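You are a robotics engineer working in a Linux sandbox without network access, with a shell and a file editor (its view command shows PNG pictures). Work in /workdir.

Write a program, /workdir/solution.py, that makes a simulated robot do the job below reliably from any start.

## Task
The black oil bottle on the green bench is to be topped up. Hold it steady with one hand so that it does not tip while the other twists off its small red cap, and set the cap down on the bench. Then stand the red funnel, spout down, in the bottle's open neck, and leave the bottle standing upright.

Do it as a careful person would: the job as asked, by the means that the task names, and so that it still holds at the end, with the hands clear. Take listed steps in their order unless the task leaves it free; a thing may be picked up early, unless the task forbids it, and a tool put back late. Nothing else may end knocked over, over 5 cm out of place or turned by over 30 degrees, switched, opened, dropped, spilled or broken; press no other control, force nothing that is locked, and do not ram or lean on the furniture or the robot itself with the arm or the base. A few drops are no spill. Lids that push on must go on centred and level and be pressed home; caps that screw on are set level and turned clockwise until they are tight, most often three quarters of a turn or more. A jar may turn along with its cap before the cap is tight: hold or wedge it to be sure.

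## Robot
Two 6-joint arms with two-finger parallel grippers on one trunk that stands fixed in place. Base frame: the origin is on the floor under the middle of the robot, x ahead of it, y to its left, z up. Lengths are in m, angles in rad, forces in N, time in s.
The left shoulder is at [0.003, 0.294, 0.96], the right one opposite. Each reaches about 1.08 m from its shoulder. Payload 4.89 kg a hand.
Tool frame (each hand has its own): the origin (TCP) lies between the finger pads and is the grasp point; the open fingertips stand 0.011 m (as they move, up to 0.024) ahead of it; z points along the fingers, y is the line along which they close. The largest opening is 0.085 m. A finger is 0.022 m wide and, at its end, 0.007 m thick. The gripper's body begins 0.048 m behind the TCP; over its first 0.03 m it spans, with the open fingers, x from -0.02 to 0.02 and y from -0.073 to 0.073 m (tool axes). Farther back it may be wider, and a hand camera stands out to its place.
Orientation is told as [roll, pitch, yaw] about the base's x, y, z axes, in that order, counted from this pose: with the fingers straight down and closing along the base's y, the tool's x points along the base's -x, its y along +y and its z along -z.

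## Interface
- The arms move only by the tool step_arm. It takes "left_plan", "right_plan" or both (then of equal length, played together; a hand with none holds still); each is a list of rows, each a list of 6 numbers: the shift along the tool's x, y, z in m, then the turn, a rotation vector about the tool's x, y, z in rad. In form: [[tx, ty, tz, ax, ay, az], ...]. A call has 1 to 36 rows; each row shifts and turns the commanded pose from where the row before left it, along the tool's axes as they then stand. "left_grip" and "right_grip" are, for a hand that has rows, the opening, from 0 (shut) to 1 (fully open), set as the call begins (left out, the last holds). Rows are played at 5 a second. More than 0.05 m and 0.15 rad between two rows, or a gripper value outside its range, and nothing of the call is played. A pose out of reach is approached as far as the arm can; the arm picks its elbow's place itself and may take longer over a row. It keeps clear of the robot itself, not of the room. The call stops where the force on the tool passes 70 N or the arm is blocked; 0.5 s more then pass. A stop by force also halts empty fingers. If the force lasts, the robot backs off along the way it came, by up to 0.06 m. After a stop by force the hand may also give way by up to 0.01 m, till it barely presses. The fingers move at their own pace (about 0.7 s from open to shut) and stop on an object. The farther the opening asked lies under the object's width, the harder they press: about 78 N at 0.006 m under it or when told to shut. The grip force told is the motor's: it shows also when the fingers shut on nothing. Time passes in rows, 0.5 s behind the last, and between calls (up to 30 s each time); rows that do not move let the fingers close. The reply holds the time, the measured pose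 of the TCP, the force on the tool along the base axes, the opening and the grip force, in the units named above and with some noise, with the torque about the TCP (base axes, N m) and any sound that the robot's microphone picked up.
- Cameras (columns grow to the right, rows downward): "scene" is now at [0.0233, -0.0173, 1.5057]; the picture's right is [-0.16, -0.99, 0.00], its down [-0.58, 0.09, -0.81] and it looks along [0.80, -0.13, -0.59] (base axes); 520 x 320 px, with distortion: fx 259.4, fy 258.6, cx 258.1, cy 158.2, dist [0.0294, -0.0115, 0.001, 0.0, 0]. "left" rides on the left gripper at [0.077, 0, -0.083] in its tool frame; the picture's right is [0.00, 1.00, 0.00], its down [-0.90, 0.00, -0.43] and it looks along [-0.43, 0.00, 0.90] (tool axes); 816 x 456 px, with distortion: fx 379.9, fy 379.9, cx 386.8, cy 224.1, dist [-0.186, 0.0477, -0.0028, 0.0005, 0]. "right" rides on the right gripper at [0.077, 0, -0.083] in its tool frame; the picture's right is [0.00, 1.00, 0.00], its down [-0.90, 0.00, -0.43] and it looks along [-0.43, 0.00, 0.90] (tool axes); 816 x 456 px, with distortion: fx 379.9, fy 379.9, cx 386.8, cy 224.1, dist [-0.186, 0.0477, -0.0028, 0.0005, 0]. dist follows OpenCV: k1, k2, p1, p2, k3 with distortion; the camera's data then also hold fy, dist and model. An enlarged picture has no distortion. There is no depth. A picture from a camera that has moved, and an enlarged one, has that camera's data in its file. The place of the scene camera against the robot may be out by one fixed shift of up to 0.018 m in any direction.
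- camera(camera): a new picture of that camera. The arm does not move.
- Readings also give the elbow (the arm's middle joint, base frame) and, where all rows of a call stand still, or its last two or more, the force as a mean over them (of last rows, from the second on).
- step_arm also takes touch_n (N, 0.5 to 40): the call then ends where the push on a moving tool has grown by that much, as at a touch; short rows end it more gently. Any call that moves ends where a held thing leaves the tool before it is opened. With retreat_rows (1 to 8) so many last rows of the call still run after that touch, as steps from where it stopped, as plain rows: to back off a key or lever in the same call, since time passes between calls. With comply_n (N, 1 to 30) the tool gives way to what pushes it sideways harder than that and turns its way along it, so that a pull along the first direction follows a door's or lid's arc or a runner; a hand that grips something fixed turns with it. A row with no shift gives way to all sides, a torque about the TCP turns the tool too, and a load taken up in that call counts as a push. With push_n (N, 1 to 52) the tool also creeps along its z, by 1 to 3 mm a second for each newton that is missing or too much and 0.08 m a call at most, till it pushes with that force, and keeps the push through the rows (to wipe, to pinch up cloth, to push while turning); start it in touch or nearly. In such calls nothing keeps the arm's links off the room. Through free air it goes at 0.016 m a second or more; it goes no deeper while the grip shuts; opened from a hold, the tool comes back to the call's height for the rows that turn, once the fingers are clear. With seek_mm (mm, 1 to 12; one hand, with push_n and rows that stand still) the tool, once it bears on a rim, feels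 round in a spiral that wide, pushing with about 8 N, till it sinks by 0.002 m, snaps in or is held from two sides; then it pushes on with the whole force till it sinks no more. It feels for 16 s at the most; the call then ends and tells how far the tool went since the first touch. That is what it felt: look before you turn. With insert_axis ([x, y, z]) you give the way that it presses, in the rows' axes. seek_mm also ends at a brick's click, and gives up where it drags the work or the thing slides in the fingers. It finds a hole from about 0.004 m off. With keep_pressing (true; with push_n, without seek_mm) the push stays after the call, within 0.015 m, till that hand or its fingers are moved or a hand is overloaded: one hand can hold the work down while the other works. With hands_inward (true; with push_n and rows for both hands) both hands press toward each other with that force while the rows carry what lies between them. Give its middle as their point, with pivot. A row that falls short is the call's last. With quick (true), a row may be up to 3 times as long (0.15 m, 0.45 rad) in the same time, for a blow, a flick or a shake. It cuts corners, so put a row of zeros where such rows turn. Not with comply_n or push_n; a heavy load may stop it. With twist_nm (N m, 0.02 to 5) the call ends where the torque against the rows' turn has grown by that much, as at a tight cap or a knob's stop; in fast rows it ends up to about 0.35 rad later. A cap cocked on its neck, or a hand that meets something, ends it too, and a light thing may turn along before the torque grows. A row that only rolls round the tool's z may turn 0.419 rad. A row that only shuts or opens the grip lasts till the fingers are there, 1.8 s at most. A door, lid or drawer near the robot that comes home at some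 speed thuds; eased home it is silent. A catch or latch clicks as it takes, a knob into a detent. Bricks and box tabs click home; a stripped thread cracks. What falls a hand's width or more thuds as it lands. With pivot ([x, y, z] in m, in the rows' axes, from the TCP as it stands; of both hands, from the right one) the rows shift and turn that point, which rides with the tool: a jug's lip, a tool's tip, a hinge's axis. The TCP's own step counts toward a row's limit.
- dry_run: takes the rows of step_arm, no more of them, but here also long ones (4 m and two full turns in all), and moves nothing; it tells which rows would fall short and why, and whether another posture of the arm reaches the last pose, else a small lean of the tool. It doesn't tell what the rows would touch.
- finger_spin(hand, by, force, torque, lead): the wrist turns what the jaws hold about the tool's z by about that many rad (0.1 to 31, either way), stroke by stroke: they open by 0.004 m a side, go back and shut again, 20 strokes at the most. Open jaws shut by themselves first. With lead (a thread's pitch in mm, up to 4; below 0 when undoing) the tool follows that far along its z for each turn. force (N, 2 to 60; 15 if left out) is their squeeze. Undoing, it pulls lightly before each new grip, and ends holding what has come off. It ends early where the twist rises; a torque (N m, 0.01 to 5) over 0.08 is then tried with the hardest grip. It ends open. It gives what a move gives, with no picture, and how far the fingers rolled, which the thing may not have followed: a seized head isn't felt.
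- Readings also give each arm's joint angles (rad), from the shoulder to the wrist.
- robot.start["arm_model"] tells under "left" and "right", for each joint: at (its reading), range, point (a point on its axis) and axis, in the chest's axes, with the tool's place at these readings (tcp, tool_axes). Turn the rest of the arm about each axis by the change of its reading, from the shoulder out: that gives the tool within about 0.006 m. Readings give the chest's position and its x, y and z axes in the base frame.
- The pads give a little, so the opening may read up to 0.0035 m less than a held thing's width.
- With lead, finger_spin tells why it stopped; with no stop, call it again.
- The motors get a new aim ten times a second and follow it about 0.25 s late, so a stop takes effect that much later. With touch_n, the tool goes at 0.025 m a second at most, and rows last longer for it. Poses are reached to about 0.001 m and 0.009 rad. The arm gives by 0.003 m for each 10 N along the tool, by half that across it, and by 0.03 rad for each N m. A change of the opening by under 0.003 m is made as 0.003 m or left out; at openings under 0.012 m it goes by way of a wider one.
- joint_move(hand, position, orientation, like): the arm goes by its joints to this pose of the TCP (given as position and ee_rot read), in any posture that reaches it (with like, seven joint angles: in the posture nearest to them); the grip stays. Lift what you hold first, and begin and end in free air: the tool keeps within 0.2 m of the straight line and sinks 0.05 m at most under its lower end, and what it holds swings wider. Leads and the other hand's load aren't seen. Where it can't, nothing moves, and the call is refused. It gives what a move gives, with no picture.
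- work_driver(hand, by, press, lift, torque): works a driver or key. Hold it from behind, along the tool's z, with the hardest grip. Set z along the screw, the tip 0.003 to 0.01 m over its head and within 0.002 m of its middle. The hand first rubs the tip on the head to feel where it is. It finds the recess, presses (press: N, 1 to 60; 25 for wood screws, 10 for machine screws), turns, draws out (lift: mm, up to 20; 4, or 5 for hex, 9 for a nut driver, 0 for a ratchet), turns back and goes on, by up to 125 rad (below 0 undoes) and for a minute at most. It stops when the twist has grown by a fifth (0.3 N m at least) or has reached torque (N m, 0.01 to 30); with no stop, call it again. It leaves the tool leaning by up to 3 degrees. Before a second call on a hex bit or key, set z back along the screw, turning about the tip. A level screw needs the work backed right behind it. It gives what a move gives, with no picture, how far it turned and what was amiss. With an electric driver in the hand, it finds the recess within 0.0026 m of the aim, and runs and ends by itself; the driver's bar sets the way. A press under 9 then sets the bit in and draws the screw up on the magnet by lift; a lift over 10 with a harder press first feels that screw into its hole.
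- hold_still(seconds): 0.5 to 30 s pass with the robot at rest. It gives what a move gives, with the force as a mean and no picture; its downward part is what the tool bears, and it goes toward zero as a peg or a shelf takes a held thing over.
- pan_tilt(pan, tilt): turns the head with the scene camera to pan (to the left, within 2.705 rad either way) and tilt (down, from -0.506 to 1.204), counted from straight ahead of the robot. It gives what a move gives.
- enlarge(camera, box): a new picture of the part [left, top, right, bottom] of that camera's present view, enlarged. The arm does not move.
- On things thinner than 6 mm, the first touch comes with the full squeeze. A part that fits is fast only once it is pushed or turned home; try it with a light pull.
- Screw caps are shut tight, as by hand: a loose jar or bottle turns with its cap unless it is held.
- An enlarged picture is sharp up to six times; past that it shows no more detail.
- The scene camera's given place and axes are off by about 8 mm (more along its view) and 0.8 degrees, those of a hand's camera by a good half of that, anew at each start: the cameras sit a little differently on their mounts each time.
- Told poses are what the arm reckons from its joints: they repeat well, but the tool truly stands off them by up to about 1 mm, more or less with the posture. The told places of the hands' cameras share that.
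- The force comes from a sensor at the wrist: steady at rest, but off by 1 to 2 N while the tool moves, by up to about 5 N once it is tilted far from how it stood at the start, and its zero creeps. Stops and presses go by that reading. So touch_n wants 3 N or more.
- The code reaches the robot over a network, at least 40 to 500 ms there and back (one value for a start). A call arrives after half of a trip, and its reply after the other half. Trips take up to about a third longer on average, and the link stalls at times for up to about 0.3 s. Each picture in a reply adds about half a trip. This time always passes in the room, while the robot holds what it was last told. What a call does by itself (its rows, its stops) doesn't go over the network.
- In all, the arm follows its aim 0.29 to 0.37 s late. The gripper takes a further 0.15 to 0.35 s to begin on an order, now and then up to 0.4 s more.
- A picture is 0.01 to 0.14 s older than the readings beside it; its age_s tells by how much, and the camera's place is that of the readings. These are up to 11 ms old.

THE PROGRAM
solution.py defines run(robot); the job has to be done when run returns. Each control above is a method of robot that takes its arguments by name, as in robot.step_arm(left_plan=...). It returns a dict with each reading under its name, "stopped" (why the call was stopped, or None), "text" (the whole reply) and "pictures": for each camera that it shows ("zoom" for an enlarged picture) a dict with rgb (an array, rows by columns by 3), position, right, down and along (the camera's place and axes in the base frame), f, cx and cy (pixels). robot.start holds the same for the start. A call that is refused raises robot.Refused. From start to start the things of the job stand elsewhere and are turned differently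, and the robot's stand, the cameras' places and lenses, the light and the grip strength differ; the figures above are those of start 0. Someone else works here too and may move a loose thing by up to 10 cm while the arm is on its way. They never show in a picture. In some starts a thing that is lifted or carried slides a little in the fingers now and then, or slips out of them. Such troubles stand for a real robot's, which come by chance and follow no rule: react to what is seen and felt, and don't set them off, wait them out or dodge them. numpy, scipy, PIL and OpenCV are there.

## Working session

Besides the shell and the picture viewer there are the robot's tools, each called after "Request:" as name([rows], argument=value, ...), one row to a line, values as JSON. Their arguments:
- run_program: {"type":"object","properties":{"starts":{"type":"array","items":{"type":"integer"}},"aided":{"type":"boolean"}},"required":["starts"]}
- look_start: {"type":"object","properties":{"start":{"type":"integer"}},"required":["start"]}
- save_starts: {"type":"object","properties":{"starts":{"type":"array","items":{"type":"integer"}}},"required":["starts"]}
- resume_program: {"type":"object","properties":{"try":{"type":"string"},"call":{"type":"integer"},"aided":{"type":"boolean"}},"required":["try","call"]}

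Start 0 reads:
t: 0.0
left_position: [0.3637, 0.1357, 1.2644]
left_ee_rot: [0.0, -0.002, 0.0]
left_ft_force: [0.0, 0.0, 0.0]
left_torque: [0.0, 0.0, 0.0]
left_finger_gap: 0.0853
left_grasp_force: 0.0
left_joint angles: [0.424, -0.182, 0.0, 1.421, 1.239, 1.571, 0.424]
left_elbow: [-0.0129, 0.4448, 1.378]
right_position: [0.3687, -0.1232, 1.3219]
right_ee_rot: [0.002, -0.004, 0.002]
right_ft_force: [0.0, 0.0, 0.0]
right_torque: [0.0, 0.0, 0.0]
right_finger_gap: 0.0853
right_grasp_force: 0.0
right_joint angles: [0.447, -0.099, 0.0, 1.192, 1.096, 1.571, 0.445]
right_elbow: [0.0189, -0.4321, 1.383]
chest position: [-0.0001, 0.0001, 0.9602]
chest axes: [[1.0, 0.0, 0.0], [0.0, 1.0, 0.0], [0.0, 0.0, 1.0]]
head pan, tilt: [-0.157, 0.627]
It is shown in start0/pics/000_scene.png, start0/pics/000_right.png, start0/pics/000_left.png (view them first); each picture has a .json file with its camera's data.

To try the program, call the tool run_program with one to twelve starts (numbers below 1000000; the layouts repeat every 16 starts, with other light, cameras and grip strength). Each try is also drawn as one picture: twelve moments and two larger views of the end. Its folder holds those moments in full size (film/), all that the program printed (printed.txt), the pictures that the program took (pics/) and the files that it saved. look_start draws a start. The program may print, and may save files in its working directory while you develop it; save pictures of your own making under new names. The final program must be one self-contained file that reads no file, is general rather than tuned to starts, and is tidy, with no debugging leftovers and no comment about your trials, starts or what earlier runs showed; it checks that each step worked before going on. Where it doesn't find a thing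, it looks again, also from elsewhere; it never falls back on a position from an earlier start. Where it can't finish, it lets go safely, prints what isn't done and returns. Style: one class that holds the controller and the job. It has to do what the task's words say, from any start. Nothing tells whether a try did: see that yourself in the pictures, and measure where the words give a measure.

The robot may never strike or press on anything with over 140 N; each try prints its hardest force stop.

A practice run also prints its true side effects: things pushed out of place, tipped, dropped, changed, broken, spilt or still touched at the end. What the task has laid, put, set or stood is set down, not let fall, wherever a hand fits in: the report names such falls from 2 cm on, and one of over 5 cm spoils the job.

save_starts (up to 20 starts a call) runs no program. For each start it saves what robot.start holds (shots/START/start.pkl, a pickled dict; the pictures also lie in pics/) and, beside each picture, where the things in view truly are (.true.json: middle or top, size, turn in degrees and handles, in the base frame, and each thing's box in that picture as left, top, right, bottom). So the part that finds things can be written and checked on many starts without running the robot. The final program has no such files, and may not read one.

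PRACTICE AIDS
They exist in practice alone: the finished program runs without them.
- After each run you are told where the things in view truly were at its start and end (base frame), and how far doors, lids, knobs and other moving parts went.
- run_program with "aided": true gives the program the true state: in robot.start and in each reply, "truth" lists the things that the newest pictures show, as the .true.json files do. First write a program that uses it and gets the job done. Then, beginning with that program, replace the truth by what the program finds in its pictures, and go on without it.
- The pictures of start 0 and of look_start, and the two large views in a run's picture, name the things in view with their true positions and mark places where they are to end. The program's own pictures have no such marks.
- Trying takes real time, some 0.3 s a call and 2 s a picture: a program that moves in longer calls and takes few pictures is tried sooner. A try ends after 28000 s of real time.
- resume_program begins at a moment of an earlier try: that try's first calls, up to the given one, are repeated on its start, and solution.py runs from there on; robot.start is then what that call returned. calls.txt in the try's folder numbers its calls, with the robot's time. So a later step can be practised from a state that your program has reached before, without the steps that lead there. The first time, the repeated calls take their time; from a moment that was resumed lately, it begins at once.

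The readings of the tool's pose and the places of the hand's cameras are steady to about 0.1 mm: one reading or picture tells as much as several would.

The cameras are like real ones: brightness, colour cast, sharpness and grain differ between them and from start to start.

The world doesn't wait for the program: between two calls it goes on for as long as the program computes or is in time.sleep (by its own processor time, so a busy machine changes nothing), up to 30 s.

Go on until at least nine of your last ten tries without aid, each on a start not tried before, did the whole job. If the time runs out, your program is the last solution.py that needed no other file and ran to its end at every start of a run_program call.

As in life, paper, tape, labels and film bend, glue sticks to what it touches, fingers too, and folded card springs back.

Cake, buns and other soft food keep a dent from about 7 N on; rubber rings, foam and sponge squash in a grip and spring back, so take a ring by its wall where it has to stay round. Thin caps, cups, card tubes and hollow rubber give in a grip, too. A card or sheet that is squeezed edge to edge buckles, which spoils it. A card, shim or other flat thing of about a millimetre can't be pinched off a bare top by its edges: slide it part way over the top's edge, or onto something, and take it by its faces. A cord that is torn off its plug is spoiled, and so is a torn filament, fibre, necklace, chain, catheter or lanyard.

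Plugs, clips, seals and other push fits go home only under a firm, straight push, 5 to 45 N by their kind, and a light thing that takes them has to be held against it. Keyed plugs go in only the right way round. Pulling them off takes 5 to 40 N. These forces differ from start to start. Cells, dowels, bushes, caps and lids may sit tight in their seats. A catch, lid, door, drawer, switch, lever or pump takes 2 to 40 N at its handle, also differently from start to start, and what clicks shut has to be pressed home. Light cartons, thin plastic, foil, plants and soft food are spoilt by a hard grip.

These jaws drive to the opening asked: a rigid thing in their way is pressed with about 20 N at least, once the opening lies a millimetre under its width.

```bash
cd /workdir; ls -laR . | head -50; cat start0/pics/*.json; nproc; python3 -c "import numpy, scipy, cv2, PIL; print(numpy.__version__, scipy.__version__, cv2.__version__, PIL.__version__)"; python3 --version
```

```text
.:
total 16
drwxr-xr-x  4 agent agent 4096 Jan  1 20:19 .
drwxr-xr-x 22 root  root  4096 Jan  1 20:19 ..
drwxr-xr-x  2 agent agent 4096 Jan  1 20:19 pics
drwxr-xr-x  3 agent agent 4096 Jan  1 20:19 start0

./pics:
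total 8
drwxr-xr-x 2 agent agent 4096 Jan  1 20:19 .
drwxr-xr-x 4 agent agent 4096 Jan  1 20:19 ..

./start0:
total 12
drwxr-xr-x 3 agent agent 4096 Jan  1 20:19 .
drwxr-xr-x 4 agent agent 4096 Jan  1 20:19 ..
drwxr-xr-x 2 agent agent 4096 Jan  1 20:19 pics

./start0/pics:
total 1148
drwxr-xr-x 2 agent agent   4096 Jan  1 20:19 .
drwxr-xr-x 3 agent agent   4096 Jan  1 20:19 ..
-rw-r--r-- 1 agent agent    272 Jan  1  1970 000_left.json
-rw-r--r-- 1 agent agent 454444 Jan  1  1970 000_left.png
-rw-r--r-- 1 agent agent    274 Jan  1  1970 000_right.json
-rw-r--r-- 1 agent agent 425247 Jan  1  1970 000_right.png
-rw-r--r-- 1 agent agent    272 Jan  1  1970 000_scene.json
-rw-r--r-- 1 agent agent 272392 Jan  1  1970 000_scene.png
{"position": [0.2863, 0.1352, 1.3476], "right": [0.0008, 1.0, 0.0009], "down": [0.9024, -0.0012, 0.4309], "along": [0.4309, 0.0005, -0.9024], "f": 379.9, "cx": 386.8, "cy": 224.1, "fy": 379.9, "dist": [-0.186, 0.0477, -0.0028, 0.0005, 0], "model": "radial", "age_s": 0.04}{"position": [0.291, -0.1236, 1.4049], "right": [-0.0009, 1.0, 0.0034], "down": [0.9012, -0.0007, 0.4333], "along": [0.4333, 0.0035, -0.9012], "f": 379.9, "cx": 386.8, "cy": 224.1, "fy": 379.9, "dist": [-0.186, 0.0477, -0.0028, 0.0005, 0], "model": "radial", "age_s": 0.018}{"position": [0.0233, -0.0173, 1.5057], "right": [-0.1568, -0.9876, 0.0], "down": [-0.5796, 0.092, -0.8097], "along": [0.7997, -0.127, -0.5868], "f": 259.4, "cx": 258.1, "cy": 158.2, "fy": 258.6, "dist": [0.0294, -0.0115, 0.001, 0.0, 0], "model": "radial", "age_s": 0.024}2
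2.3.5 1.16.1 4.12.0 12.3.0
Python 3.13.15
```

View /workdir/start0/pics/000_scene.png

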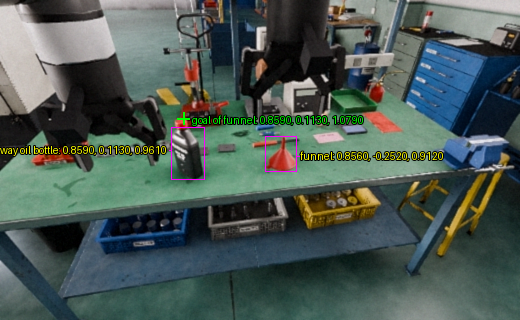

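View /workdir/start0/pics/000_right.png

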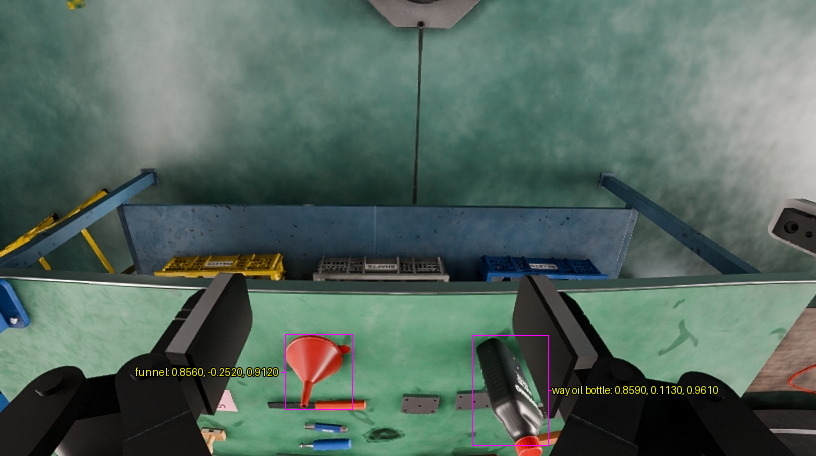

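View /workdir/start0/pics/000_left.png

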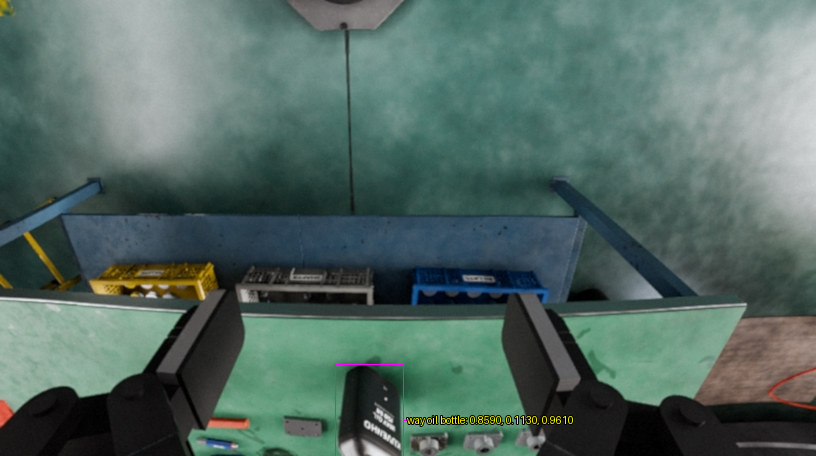

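Request:
save_starts(starts=[0,1,2,3,4,5,6,7,8,9,10,11,12,13,14,15])

```text
shots/0: start.pkl, pics/000_scene.true.json, pics/000_right.true.json, pics/000_left.true.json
shots/1: start.pkl, pics/000_scene.true.json, pics/000_right.true.json, pics/000_left.true.json
shots/2: start.pkl, pics/000_scene.true.json, pics/000_right.true.json, pics/000_left.true.json
shots/3: start.pkl, pics/000_scene.true.json, pics/000_right.true.json, pics/000_left.true.json
shots/4: start.pkl, pics/000_scene.true.json, pics/000_right.true.json, pics/000_left.true.json
shots/5: start.pkl, pics/000_scene.true.json, pics/000_right.true.json, pics/000_left.true.json
shots/6: start.pkl, pics/000_scene.true.json, pics/000_right.true.json, pics/000_left.true.json
shots/7: start.pkl, pics/000_scene.true.json, pics/000_right.true.json, pics/000_left.true.json
shots/8: start.pkl, pics/000_scene.true.json, pics/000_right.true.json, pics/000_left.true.json
shots/9: start.pkl, pics/000_scene.true.json, pics/000_right.true.json, pics/000_left.true.json
shots/10: start.pkl, pics/000_scene.true.json, pics/000_right.true.json, pics/000_left.true.json
shots/11: start.pkl, pics/000_scene.true.json, pics/000_right.true.json, pics/000_left.true.json
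shots/12: start.pkl, pics/000_scene.true.json, pics/000_right.true.json, pics/000_left.true.json
shots/13: start.pkl, pics/000_scene.true.json, pics/000_right.true.json, pics/000_left.true.json
shots/14: start.pkl, pics/000_scene.true.json, pics/000_right.true.json, pics/000_left.true.json
shots/15: start.pkl, pics/000_scene.true.json, pics/000_right.true.json, pics/000_left.true.json
```

Request:
look_start(start=1)

```text
t: 0.0
left_position: [0.4019, 0.2519, 1.3011]
left_ee_rot: [0.0, 0.0, 0.0]
left_ft_force: [0.0, 0.0, 0.0]
left_torque: [0.0, 0.0, 0.0]
left_finger_gap: 0.085
left_grasp_force: 0.0
left_joint angles: [0.098, -0.23, 0.0, 1.353, 1.122, 1.571, 0.098]
left_elbow: [-0.037, 0.4221, 1.374]
right_position: [0.369, -0.1198, 1.2637]
right_ee_rot: [0.0, 0.0, 0.0]
right_ft_force: [0.0, 0.0, 0.0]
right_torque: [0.0, 0.0, 0.0]
right_finger_gap: 0.085
right_grasp_force: 0.0
right_joint angles: [0.456, -0.147, 0.0, 1.393, 1.246, 1.571, 0.456]
right_elbow: [0.001, -0.4412, 1.3801]
chest position: [-0.0001, -0.0001, 0.9601]
chest axes: [[1.0, -0.0002, 0.0], [0.0002, 1.0, 0.0], [0.0, 0.0, 1.0]]
head pan, tilt: [0.047, 0.721]
pictures: runs/002_start1/pics/000_scene.png, runs/002_start1/pics/000_right.png, runs/002_start1/pics/000_left.png
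```

```bash
cd /workdir; cat shots/0/pics/000_scene.true.json; echo; cat shots/0/pics/000_right.true.json; echo; python3 -c "
import pickle, numpy as np
d=pickle.load(open('shots/0/start.pkl','rb'))
for k,v in d.items():
    if k=='pictures':
        for c,p in v.items():
            print(c,{a:(b.shape if a=='rgb' else b) for a,b in p.items()})
    else: print(k,':',repr(v))
"
```

```text
{"time_s": 0.0, "things": [{"name": "way oil bottle", "centre": [0.859, 0.113, 0.961], "size": [0.117, 0.058, 0.223], "yaw": -140.0, "tilt": 0, "foot_top_z": [0.85, 1.073], "box": [171, 127, 204, 179]}, {"name": "funnel", "centre": [0.856, -0.252, 0.912], "size": [0.135, 0.115, 0.125], "yaw": 109.0, "tilt": 0, "foot_top_z": [0.85, 0.975], "box": [265, 136, 296, 171]}]}
{"time_s": 0.0, "things": [{"name": "way oil bottle", "centre": [0.859, 0.113, 0.961], "size": [0.117, 0.058, 0.223], "yaw": -140.0, "tilt": 0, "foot_top_z": [0.85, 1.073], "box": [472, 335, 548, 445]}, {"name": "funnel", "centre": [0.856, -0.252, 0.912], "size": [0.135, 0.115, 0.125], "yaw": 109.0, "tilt": 0, "foot_top_z": [0.85, 0.975], "box": [285, 334, 352, 409]}]}
stopped : None
text : 't: 0.0\nleft_position: [0.3637, 0.1357, 1.2644]\nleft_ee_rot: [0.0, -0.002, 0.0]\nleft_ft_force: [0.0, 0.0, 0.0]\nleft_torque: [0.0, 0.0, 0.0]\nleft_finger_gap: 0.0853\nleft_grasp_force: 0.0\nleft_joint angles: [0.424, -0.182, 0.0, 1.421, 1.239, 1.571, 0.424]\nleft_elbow: [-0.0129, 0.4448, 1.378]\nright_position: [0.3687, -0.1232, 1.3219]\nright_ee_rot: [0.002, -0.004, 0.002]\nright_ft_force: [0.0, 0.0, 0.0]\nright_torque: [0.0, 0.0, 0.0]\nright_finger_gap: 0.0853\nright_grasp_force: 0.0\nright_joint angles: [0.447, -0.099, 0.0, 1.192, 1.096, 1.571, 0.445]\nright_elbow: [0.0189, -0.4321, 1.383]\nchest position: [-0.0001, 0.0001, 0.9602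]\nchest axes: [[1.0, 0.0, 0.0], [0.0, 1.0, 0.0], [0.0, 0.0, 1.0]]\nhead pan, tilt: [-0.157, 0.627]'
t : 0.0
left_position : [0.3637, 0.1357, 1.2644]
left_ee_rot : [0.0, -0.002, 0.0]
left_ft_force : [0.0, 0.0, 0.0]
left_torque : [0.0, 0.0, 0.0]
left_finger_gap : 0.0853
left_grasp_force : 0.0
left_joint angles : [0.424, -0.182, 0.0, 1.421, 1.239, 1.571, 0.424]
left_elbow : [-0.0129, 0.4448, 1.378]
right_position : [0.3687, -0.1232, 1.3219]
right_ee_rot : [0.002, -0.004, 0.002]
right_ft_force : [0.0, 0.0, 0.0]
right_torque : [0.0, 0.0, 0.0]
right_finger_gap : 0.0853
right_grasp_force : 0.0
right_joint angles : [0.447, -0.099, 0.0, 1.192, 1.096, 1.571, 0.445]
right_elbow : [0.0189, -0.4321, 1.383]
chest position : [-0.0001, 0.0001, 0.9602]
chest axes : [[1.0, 0.0, 0.0], [0.0, 1.0, 0.0], [0.0, 0.0, 1.0]]
head pan, tilt : [-0.157, 0.627]
scene {'position': array([ 0.0233, -0.0173,  1.5057]), 'right': array([-0.1568, -0.9876,  0.    ]), 'down': array([-0.5796,  0.092 , -0.8097]), 'along': array([ 0.7997, -0.127 , -0.5868]), 'f': 259.4, 'cx': 258.1, 'cy': 158.2, 'fy': 258.6, 'dist': array([ 0.0294, -0.0115,  0.001 ,  0.    ,  0.    ]), 'model': 'radial', 'age_s': 0.024, 'rgb': (320, 520, 3)}
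right {'position': array([ 0.291 , -0.1236,  1.4049]), 'right': array([-9.0e-04,  1.0e+00,  3.4e-03]), 'down': array([ 9.012e-01, -7.000e-04,  4.333e-01]), 'along': array([ 0.4333,  0.0035, -0.9012]), 'f': 379.9, 'cx': 386.8, 'cy': 224.1, 'fy': 379.9, 'dist': array([-0.186 ,  0.0477, -0.0028,  0.0005,  0.    ]), 'model': 'radial', 'age_s': 0.018, 'rgb': (456, 816, 3)}
left {'position': array([0.2863, 0.1352, 1.3476]), 'right': array([8.e-04, 1.e+00, 9.e-04]), 'down': array([ 0.9024, -0.0012,  0.4309]), 'along': array([ 4.309e-01,  5.000e-04, -9.024e-01]), 'f': 379.9, 'cx': 386.8, 'cy': 224.1, 'fy': 379.9, 'dist': array([-0.186 ,  0.0477, -0.0028,  0.0005,  0.    ]), 'model': 'radial', 'age_s': 0.04, 'rgb': (456, 816, 3)}
arm_model : {'left': {'at': [0.42412, -0.18221, 0.0, 1.41983, 1.23901, 1.5708, 0.42446], 'range': [[-2.96706, 2.96706], [-1.65806, 1.95477], [0.0, 0.0], [0.03491, 2.86234], [-1.15192, 4.76475], [-2.96706, 2.96706], [-3.05433, 3.05433]], 'point': [[0.06, 0.42, 0.0], [0.0032, 0.2942, 0.0], [0.0032, 0.2942, 0.0], [-0.0131, 0.4453, 0.418], [0.3245, 0.2929, 0.5462], [0.2723, 0.1771, 0.5462], [0.3635, 0.1359, 0.4463]], 'axis': [[0.0, 0.0, -1.0], [0.4116, 0.9114, 0.0], [0.0, 0.0, 0.0], [0.4116, 0.9114, 0.0], [-0.4116, -0.9114, 0.0], [0.9114, -0.4116, 0.0014], [-0.0013, 0.0006, 1.0]], 'slides': [False, False, False, False, False, False, False], 'tcp': [0.3637, 0.1358, 0.3043], 'tool_axes': [[-1.0, -0.0004, -0.0013], [-0.0004, 1.0, -0.0006], [0.0013, -0.0006, -1.0]]}, 'right': {'at': [0.44733, -0.09966, 0.0, 1.19189, 1.09659, 1.57062, 0.44558], 'range': [[-2.96706, 2.96706], [-1.65806, 1.95477], [0.0, 0.0], [0.03491, 2.86234], [-1.15192, 4.76475], [-2.96706, 2.96706], [-3.05433, 3.05433]], 'point': [[0.06, -0.42, 0.0], [0.0003, -0.2956, 0.0], [0.0003, -0.2956, 0.0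], [0.0188, -0.432, 0.4229], [0.3326, -0.2815, 0.6034], [0.2776, -0.167, 0.6034], [0.3682, -0.1235, 0.5038]], 'axis': [[0.0, 0.0, 1.0], [-0.4325, 0.9016, 0.0], [0.0, 0.0, 0.0], [-0.4325, 0.9016, 0.0], [0.4325, -0.9016, 0.0], [-0.9016, -0.4325, -0.0043], [0.0038, 0.0021, -1.0]], 'slides': [False, False, False, False, False, False, False], 'tcp': [0.3687, -0.1232, 0.3618], 'tool_axes': [[-1.0, -0.0016, -0.0038], [-0.0016, 1.0, 0.0021], [0.0038, 0.0021, -1.0]]}}
```

```bash
cd /workdir; python3 -c "
from PIL import Image
ims=[Image.open(f'shots/{i}/pics/000_scene.png') for i in range(16)]
print(ims[0].size)
for j in range(2):
    W=Image.new('RGB',(520*3,320*3))
    for i,im in enumerate(ims[j*8:j*8+8]): W.paste(im,((i%3)*520,(i//3)*320))
    W.save(f'pics/scenes{j}.png')
"
```

```text
(520, 320)
```

View /workdir/pics/scenes0.png

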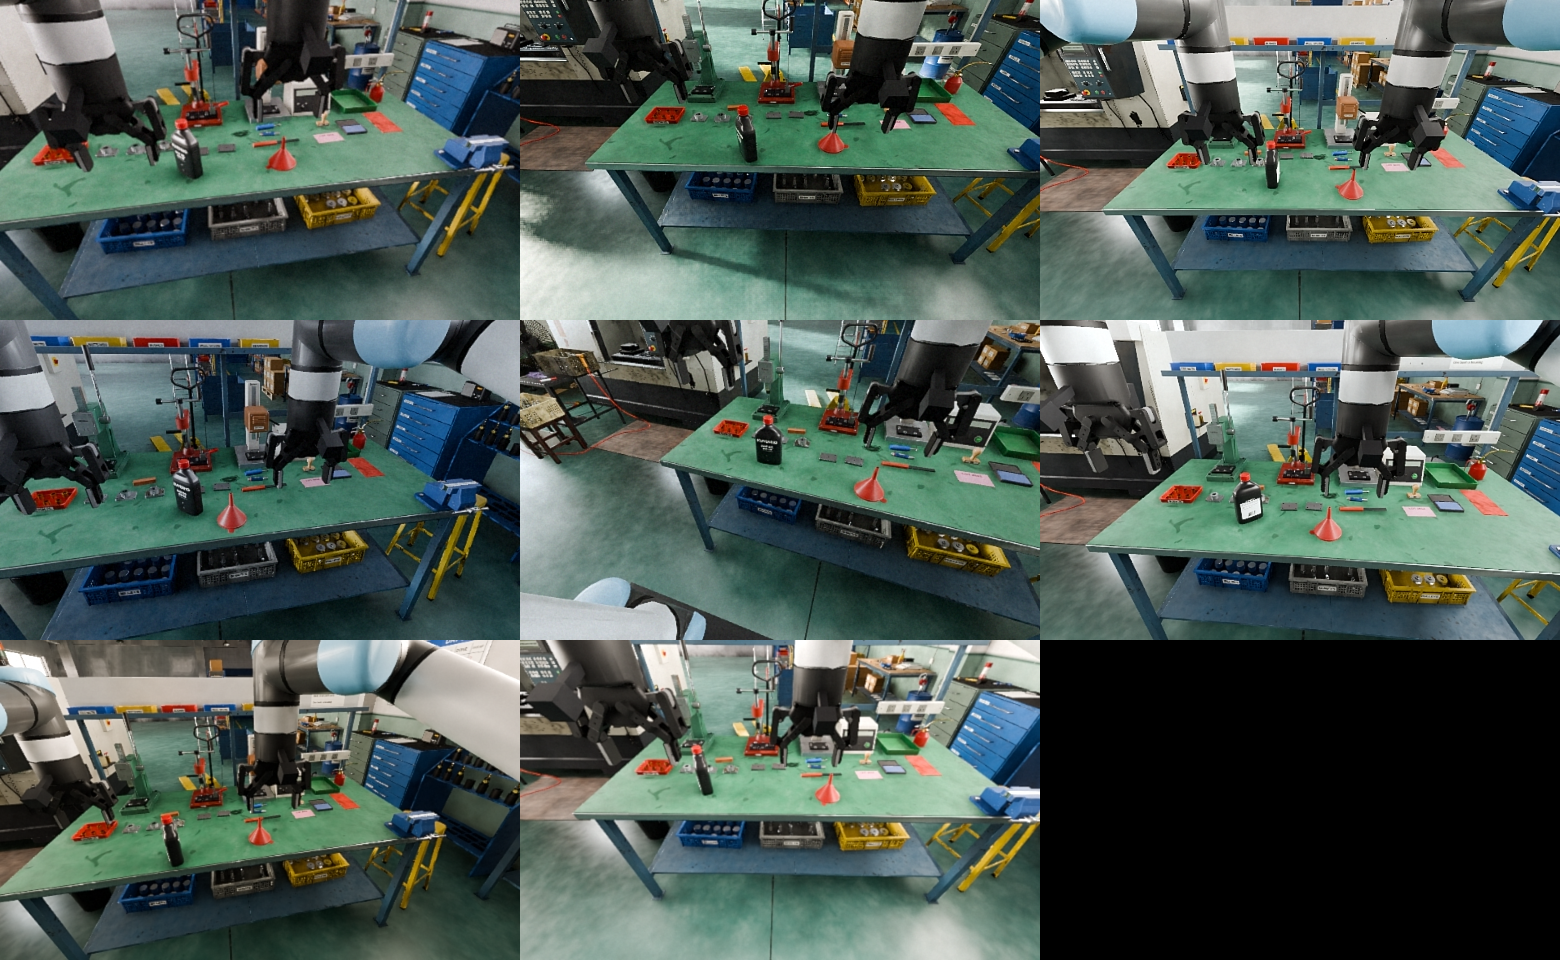

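View /workdir/pics/scenes1.png

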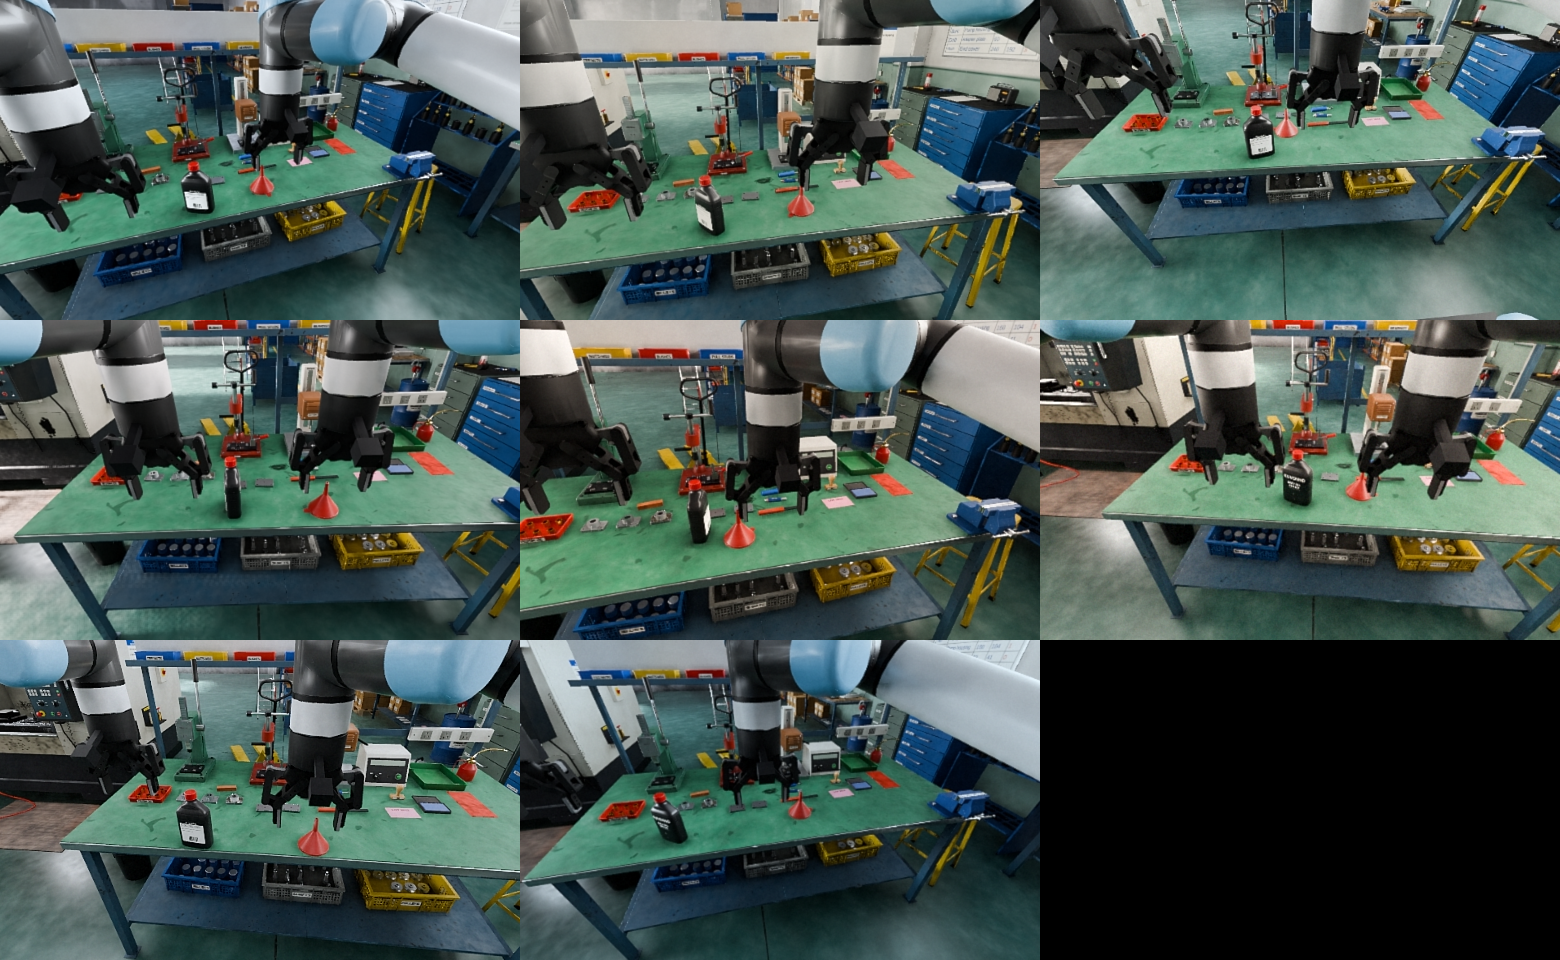

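```bash
cd /workdir; python3 -c "
import json,pickle
for i in range(16):
    seen={}
    for c in ['scene','left','right']:
        for t in json.load(open(f'shots/{i}/pics/000_{c}.true.json'))['things']:
            seen.setdefault(t['name'],t)
    d=pickle.load(open(f'shots/{i}/start.pkl','rb'))
    print(i,d['left_position'],d['right_position'],d['head pan, tilt'],d['chest position'])
    for n,t in seen.items(): print('    ',{k:v for k,v in t.items() if k!='box'})
"
```

```text
0 [0.3637, 0.1357, 1.2644] [0.3687, -0.1232, 1.3219] [-0.157, 0.627] [-0.0001, 0.0001, 0.9602]
     {'name': 'way oil bottle', 'centre': [0.859, 0.113, 0.961], 'size': [0.117, 0.058, 0.223], 'yaw': -140.0, 'tilt': 0, 'foot_top_z': [0.85, 1.073]}
     {'name': 'funnel', 'centre': [0.856, -0.252, 0.912], 'size': [0.135, 0.115, 0.125], 'yaw': 109.0, 'tilt': 0, 'foot_top_z': [0.85, 0.975]}
1 [0.4019, 0.2519, 1.3011] [0.369, -0.1198, 1.2637] [0.047, 0.721] [-0.0001, -0.0001, 0.9601]
     {'name': 'way oil bottle', 'centre': [0.769, 0.174, 0.961], 'size': [0.117, 0.058, 0.223], 'yaw': -153.0, 'tilt': 0, 'foot_top_z': [0.85, 1.073]}
     {'name': 'funnel', 'centre': [0.84, -0.201, 0.912], 'size': [0.135, 0.115, 0.125], 'yaw': -94.0, 'tilt': 0, 'foot_top_z': [0.85, 0.975]}
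     {'name': 'lid', 'centre': [0.769, 0.174, 1.065], 'size': [0.04, 0.04, 0.022], 'yaw': -153.0, 'tilt': 0, 'foot_top_z': [1.054, 1.076]}
2 [0.3606, 0.1452, 1.29] [0.3498, -0.1687, 1.2856] [0.0, 0.553] [-0.0002, -0.0001, 0.96]
     {'name': 'way oil bottle', 'centre': [0.835, 0.134, 0.961], 'size': [0.117, 0.058, 0.223], 'yaw': 179.0, 'tilt': 0, 'foot_top_z': [0.85, 1.073]}
     {'name': 'funnel', 'centre': [0.769, -0.233, 0.912], 'size': [0.135, 0.115, 0.125], 'yaw': 58.0, 'tilt': 0, 'foot_top_z': [0.85, 0.975]}
3 [0.4299, 0.2014, 1.2636] [0.4321, -0.1948, 1.2638] [-0.199, 0.517] [0.0, -0.0002, 0.96]
     {'name': 'way oil bottle', 'centre': [0.95, 0.07, 0.961], 'size': [0.117, 0.058, 0.223], 'yaw': -135.0, 'tilt': 0, 'foot_top_z': [0.85, 1.073]}
     {'name': 'funnel', 'centre': [0.842, -0.092, 0.912], 'size': [0.135, 0.115, 0.125], 'yaw': 171.0, 'tilt': 0, 'foot_top_z': [0.85, 0.975]}
4 [0.3754, 0.2897, 1.356] [0.3839, -0.0572, 1.2843] [0.318, 0.723] [0.0, 0.0002, 0.96]
     {'name': 'way oil bottle', 'centre': [0.808, 0.342, 0.961], 'size': [0.117, 0.058, 0.223], 'yaw': -85.0, 'tilt': 0, 'foot_top_z': [0.85, 1.073]}
     {'name': 'funnel', 'centre': [0.739, -0.12, 0.912], 'size': [0.135, 0.115, 0.125], 'yaw': -122.0, 'tilt': 0, 'foot_top_z': [0.85, 0.975]}
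5 [0.3526, 0.3174, 1.3516] [0.3833, -0.058, 1.3039] [0.07, 0.496] [-0.0001, 0.0, 0.96]
     {'name': 'way oil bottle', 'centre': [0.857, 0.298, 0.961], 'size': [0.117, 0.058, 0.223], 'yaw': 127.0, 'tilt': 0, 'foot_top_z': [0.85, 1.073]}
     {'name': 'funnel', 'centre': [0.792, -0.041, 0.912], 'size': [0.135, 0.115, 0.125], 'yaw': 98.0, 'tilt': 0, 'foot_top_z': [0.85, 0.975]}
6 [0.4732, 0.3011, 1.2637] [0.3702, -0.1169, 1.3136] [-0.171, 0.471] [0.0, -0.0, 0.96]
     {'name': 'way oil bottle', 'centre': [0.771, 0.233, 0.961], 'size': [0.117, 0.058, 0.223], 'yaw': 15.0, 'tilt': 0, 'foot_top_z': [0.85, 1.073]}
     {'name': 'funnel', 'centre': [0.831, -0.177, 0.912], 'size': [0.135, 0.115, 0.125], 'yaw': -128.0, 'tilt': 0, 'foot_top_z': [0.85, 0.975]}
     {'name': 'lid', 'centre': [0.771, 0.233, 1.065], 'size': [0.04, 0.04, 0.022], 'yaw': 15.0, 'tilt': 0, 'foot_top_z': [1.054, 1.076]}
7 [0.3243, 0.2129, 1.3272] [0.3844, -0.0514, 1.291] [0.016, 0.688] [0.0001, -0.0, 0.96]
     {'name': 'way oil bottle', 'centre': [0.879, 0.368, 0.961], 'size': [0.117, 0.058, 0.223], 'yaw': 21.0, 'tilt': 0, 'foot_top_z': [0.85, 1.073]}
     {'name': 'funnel', 'centre': [0.824, -0.22, 0.912], 'size': [0.135, 0.115, 0.125], 'yaw': 157.0, 'tilt': 0, 'foot_top_z': [0.85, 0.975]}
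8 [0.3652, 0.1319, 1.2645] [0.4365, -0.1858, 1.2639] [-0.291, 0.504] [0.0001, -0.0, 0.96]
     {'name': 'way oil bottle', 'centre': [0.823, 0.001, 0.961], 'size': [0.117, 0.058, 0.223], 'yaw': 66.0, 'tilt': 0, 'foot_top_z': [0.85, 1.073]}
     {'name': 'funnel', 'centre': [0.883, -0.296, 0.912], 'size': [0.135, 0.115, 0.125], 'yaw': -167.0, 'tilt': 0, 'foot_top_z': [0.85, 0.975]}
9 [0.3437, 0.1792, 1.3015] [0.3564, -0.1531, 1.3143] [-0.161, 0.429] [-0.0001, 0.0001, 0.9602]
     {'name': 'way oil bottle', 'centre': [0.843, 0.122, 0.961], 'size': [0.117, 0.058, 0.223], 'yaw': 42.0, 'tilt': 0, 'foot_top_z': [0.85, 1.073]}
     {'name': 'funnel', 'centre': [0.899, -0.243, 0.912], 'size': [0.135, 0.115, 0.125], 'yaw': 127.0, 'tilt': 0, 'foot_top_z': [0.85, 0.975]}
10 [0.3354, 0.1941, 1.3203] [0.3739, -0.1036, 1.264] [-0.086, 0.696] [0.0001, -0.0, 0.96]
     {'name': 'way oil bottle', 'centre': [0.789, 0.069, 0.961], 'size': [0.117, 0.058, 0.223], 'yaw': 106.0, 'tilt': 0, 'foot_top_z': [0.85, 1.073]}
     {'name': 'funnel', 'centre': [0.964, -0.041, 0.912], 'size': [0.135, 0.115, 0.125], 'yaw': 67.0, 'tilt': 0, 'foot_top_z': [0.85, 0.975]}
11 [0.3611, 0.1422, 1.264] [0.367, -0.1255, 1.2638] [-0.028, 0.578] [0.0001, 0.0003, 0.9599]
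     {'name': 'way oil bottle', 'centre': [0.806, 0.085, 0.961], 'size': [0.117, 0.058, 0.223], 'yaw': 4.0, 'tilt': 0, 'foot_top_z': [0.85, 1.073]}
     {'name': 'funnel', 'centre': [0.794, -0.25, 0.912], 'size': [0.135, 0.115, 0.125], 'yaw': 97.0, 'tilt': 0, 'foot_top_z': [0.85, 0.975]}
12 [0.3591, 0.1478, 1.3256] [0.3743, -0.1023, 1.2636] [-0.243, 0.489] [-0.0, -0.0001, 0.96]
     {'name': 'way oil bottle', 'centre': [0.868, 0.068, 0.961], 'size': [0.117, 0.058, 0.223], 'yaw': 170.0, 'tilt': 0, 'foot_top_z': [0.85, 1.073]}
     {'name': 'funnel', 'centre': [0.822, -0.076, 0.912], 'size': [0.135, 0.115, 0.125], 'yaw': -52.0, 'tilt': 0, 'foot_top_z': [0.85, 0.975]}
13 [0.3708, 0.1148, 1.2635] [0.3612, -0.1431, 1.2645] [0.065, 0.586] [-0.0001, -0.0001, 0.9602]
     {'name': 'way oil bottle', 'centre': [0.829, 0.052, 0.961], 'size': [0.117, 0.058, 0.223], 'yaw': -113.0, 'tilt': 0, 'foot_top_z': [0.85, 1.073]}
     {'name': 'funnel', 'centre': [0.9, -0.222, 0.912], 'size': [0.135, 0.115, 0.125], 'yaw': -97.0, 'tilt': 0, 'foot_top_z': [0.85, 0.975]}
14 [0.4676, 0.3081, 1.2638] [0.3871, -0.0331, 1.2648] [0.098, 0.545] [0.0, 0.0001, 0.9599]
     {'name': 'way oil bottle', 'centre': [0.785, 0.316, 0.961], 'size': [0.117, 0.058, 0.223], 'yaw': 83.0, 'tilt': 0, 'foot_top_z': [0.85, 1.073]}
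     {'name': 'funnel', 'centre': [0.822, -0.121, 0.912], 'size': [0.135, 0.115, 0.125], 'yaw': -12.0, 'tilt': 0, 'foot_top_z': [0.85, 0.975]}
     {'name': 'lid', 'centre': [0.785, 0.316, 1.065], 'size': [0.04, 0.04, 0.022], 'yaw': 83.0, 'tilt': 0, 'foot_top_z': [1.054, 1.076]}
15 [0.4316, 0.3586, 1.2638] [0.3838, -0.0544, 1.2642] [-0.183, 0.59] [-0.0001, -0.0002, 0.9599]
     {'name': 'way oil bottle', 'centre': [0.769, 0.306, 0.961], 'size': [0.117, 0.058, 0.223], 'yaw': -123.0, 'tilt': 0, 'foot_top_z': [0.85, 1.073]}
     {'name': 'funnel', 'centre': [0.839, -0.296, 0.912], 'size': [0.135, 0.115, 0.125], 'yaw': -76.0, 'tilt': 0, 'foot_top_z': [0.85, 0.975]}
     {'name': 'lid', 'centre': [0.769, 0.306, 1.065], 'size': [0.04, 0.04, 0.022], 'yaw': -123.0, 'tilt': 0, 'foot_top_z': [1.054, 1.076]}
```

```bash
mkdir -p /workdir/dev; cd /workdir; cat > dev/bench_edge.py <<'E'
import pickle, numpy as np, cv2
from PIL import Image
def project(p,P):
    d=P-p['position']; z=d@p['along']; x=d@p['right']/z; y=d@p['down']/z
    k1,k2,p1,p2,k3=p.get('dist',np.zeros(5)); r2=x*x+y*y; g=1+k1*r2+k2*r2*r2+k3*r2**3
    xd=x*g+2*p1*x*y+p2*(r2+2*x*x); yd=y*g+p1*(r2+2*y*y)+2*p2*x*y
    return np.stack([p['f']*xd+p['cx'],p.get('fy',p['f'])*yd+p['cy']],-1)
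out=[]
for i in range(16):
    d=pickle.load(open(f'shots/{i}/start.pkl','rb'))
    xs=np.arange(1.3,0.5,-0.003); ys=np.arange(0.65,-0.55,-0.003)
    X,Y=np.meshgrid(xs,ys,indexing='ij'); P=np.stack([X,Y,0*X+0.85],-1)
    p=d['pictures']['scene']; uv=project(p,P).astype(np.float32)
    im=cv2.remap(p['rgb'],uv[...,0],uv[...,1],cv2.INTER_CUBIC)
    for x in (0.6,0.7,0.8,0.9,1.0,1.1):
        r=int((1.3-x)/0.003); cv2.line(im,(0,r),(12,r),(255,255,0)); cv2.line(im,(200,r),(232,r),(255,255,0)); cv2.putText(im,f'{x}',(14,r+4),0,0.35,(255,255,0))
    cv2.putText(im,str(i),(370,20),0,0.6,(255,255,0))
    out.append(im)
Image.fromarray(np.vstack([np.hstack(out[k*4:k*4+4]) for k in range(4)])).save('pics/ortho.png')
E
python3 dev/bench_edge.py; python3 -c "
import pickle, numpy as np
for i in range(16):
    d=pickle.load(open(f'shots/{i}/start.pkl','rb'))
    for c,p in d['pictures'].items(): 
        if c!='right': print(i,c,p['rgb'].shape,p['f'],p.get('fy'),p['cx'],p['cy'],p.get('dist'),p.get('model'), p['position'] if c=='scene' else '')
"
```

```text
0 scene (320, 520, 3) 259.4 258.6 258.1 158.2 [ 0.0294 -0.0115  0.001   0.      0.    ] radial [ 0.0233 -0.0173  1.5057]
0 left (456, 816, 3) 379.9 379.9 386.8 224.1 [-0.186   0.0477 -0.0028  0.0005  0.    ] radial 
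1 scene (320, 520, 3) 230.2 229.4 258.1 158.2 [ 0.0294 -0.0115  0.001   0.      0.    ] radial [0.0194 0.0049 1.4956]
1 left (456, 816, 3) 379.9 379.9 386.8 224.1 [-0.186   0.0477 -0.0028  0.0005  0.    ] radial 
2 scene (320, 520, 3) 205.4 204.7 258.1 158.2 [ 0.0294 -0.0115  0.001   0.      0.    ] radial [2.7900e-02 1.0000e-04 1.5139e+00]
2 left (456, 816, 3) 379.9 379.9 386.8 224.1 [-0.186   0.0477 -0.0028  0.0005  0.    ] radial 
3 scene (320, 520, 3) 256.8 256.0 258.1 158.2 [ 0.0294 -0.0115  0.001   0.      0.    ] radial [ 0.0271 -0.0227  1.5183]
3 left (456, 816, 3) 379.9 379.9 386.8 224.1 [-0.186   0.0477 -0.0028  0.0005  0.    ] radial 
4 scene (320, 520, 3) 220.8 220.0 258.1 158.2 [ 0.0294 -0.0115  0.001   0.      0.    ] radial [0.0141 0.0329 1.4954]
4 left (456, 816, 3) 379.9 379.9 386.8 224.1 [-0.186   0.0477 -0.0028  0.0005  0.    ] radial 
5 scene (320, 520, 3) 233.2 232.5 258.1 158.2 [ 0.0294 -0.0115  0.001   0.      0.    ] radial [0.0298 0.0081 1.5205]
5 left (456, 816, 3) 379.9 379.9 386.8 224.1 [-0.186   0.0477 -0.0028  0.0005  0.    ] radial 
6 scene (320, 520, 3) 199.9 199.2 258.1 158.2 [ 0.0294 -0.0115  0.001   0.      0.    ] radial [ 0.0291 -0.0199  1.5234]
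6 left (456, 816, 3) 379.9 379.9 386.8 224.1 [-0.186   0.0477 -0.0028  0.0005  0.    ] radial 
7 scene (320, 520, 3) 211.1 210.4 258.1 158.2 [ 0.0294 -0.0115  0.001   0.      0.    ] radial [0.0214 0.0017 1.4992]
7 left (456, 816, 3) 379.9 379.9 386.8 224.1 [-0.186   0.0477 -0.0028  0.0005  0.    ] radial 
8 scene (320, 520, 3) 223.9 223.2 258.1 158.2 [ 0.0294 -0.0115  0.001   0.      0.    ] radial [ 0.0249 -0.0333  1.5196]
8 left (456, 816, 3) 379.9 379.9 386.8 224.1 [-0.186   0.0477 -0.0028  0.0005  0.    ] radial 
9 scene (320, 520, 3) 247.0 246.2 258.1 158.2 [ 0.0294 -0.0115  0.001   0.      0.    ] radial [ 0.0306 -0.0188  1.5284]
9 left (456, 816, 3) 379.9 379.9 386.8 224.1 [-0.186   0.0477 -0.0028  0.0005  0.    ] radial 
10 scene (320, 520, 3) 221.3 220.6 258.1 158.2 [ 0.0294 -0.0115  0.001   0.      0.    ] radial [ 0.0205 -0.009   1.4981]
10 left (456, 816, 3) 379.9 379.9 386.8 224.1 [-0.186   0.0477 -0.0028  0.0005  0.    ] radial 
11 scene (320, 520, 3) 256.9 256.1 258.1 158.2 [ 0.0294 -0.0115  0.001   0.      0.    ] radial [ 0.0269 -0.0032  1.5113]
11 left (456, 816, 3) 379.9 379.9 386.8 224.1 [-0.186   0.0477 -0.0028  0.0005  0.    ] radial 
12 scene (320, 520, 3) 268.1 267.2 258.1 158.2 [ 0.0294 -0.0115  0.001   0.      0.    ] radial [ 0.027  -0.0279  1.5215]
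12 left (456, 816, 3) 379.9 379.9 386.8 224.1 [-0.186   0.0477 -0.0028  0.0005  0.    ] radial 
13 scene (320, 520, 3) 241.9 241.1 258.1 158.2 [ 0.0294 -0.0115  0.001   0.      0.    ] radial [0.0263 0.0072 1.5103]
13 left (456, 816, 3) 379.9 379.9 386.8 224.1 [-0.186   0.0477 -0.0028  0.0005  0.    ] radial 
14 scene (320, 520, 3) 263.5 262.6 258.1 158.2 [ 0.0294 -0.0115  0.001   0.      0.    ] radial [0.0278 0.0111 1.515 ]
14 left (456, 816, 3) 379.9 379.9 386.8 224.1 [-0.186   0.0477 -0.0028  0.0005  0.    ] radial 
15 scene (320, 520, 3) 204.3 203.6 258.1 158.2 [ 0.0294 -0.0115  0.001   0.      0.    ] radial [ 0.0244 -0.0204  1.5097]
15 left (456, 816, 3) 379.9 379.9 386.8 224.1 [-0.186   0.0477 -0.0028  0.0005  0.    ] radial 
```

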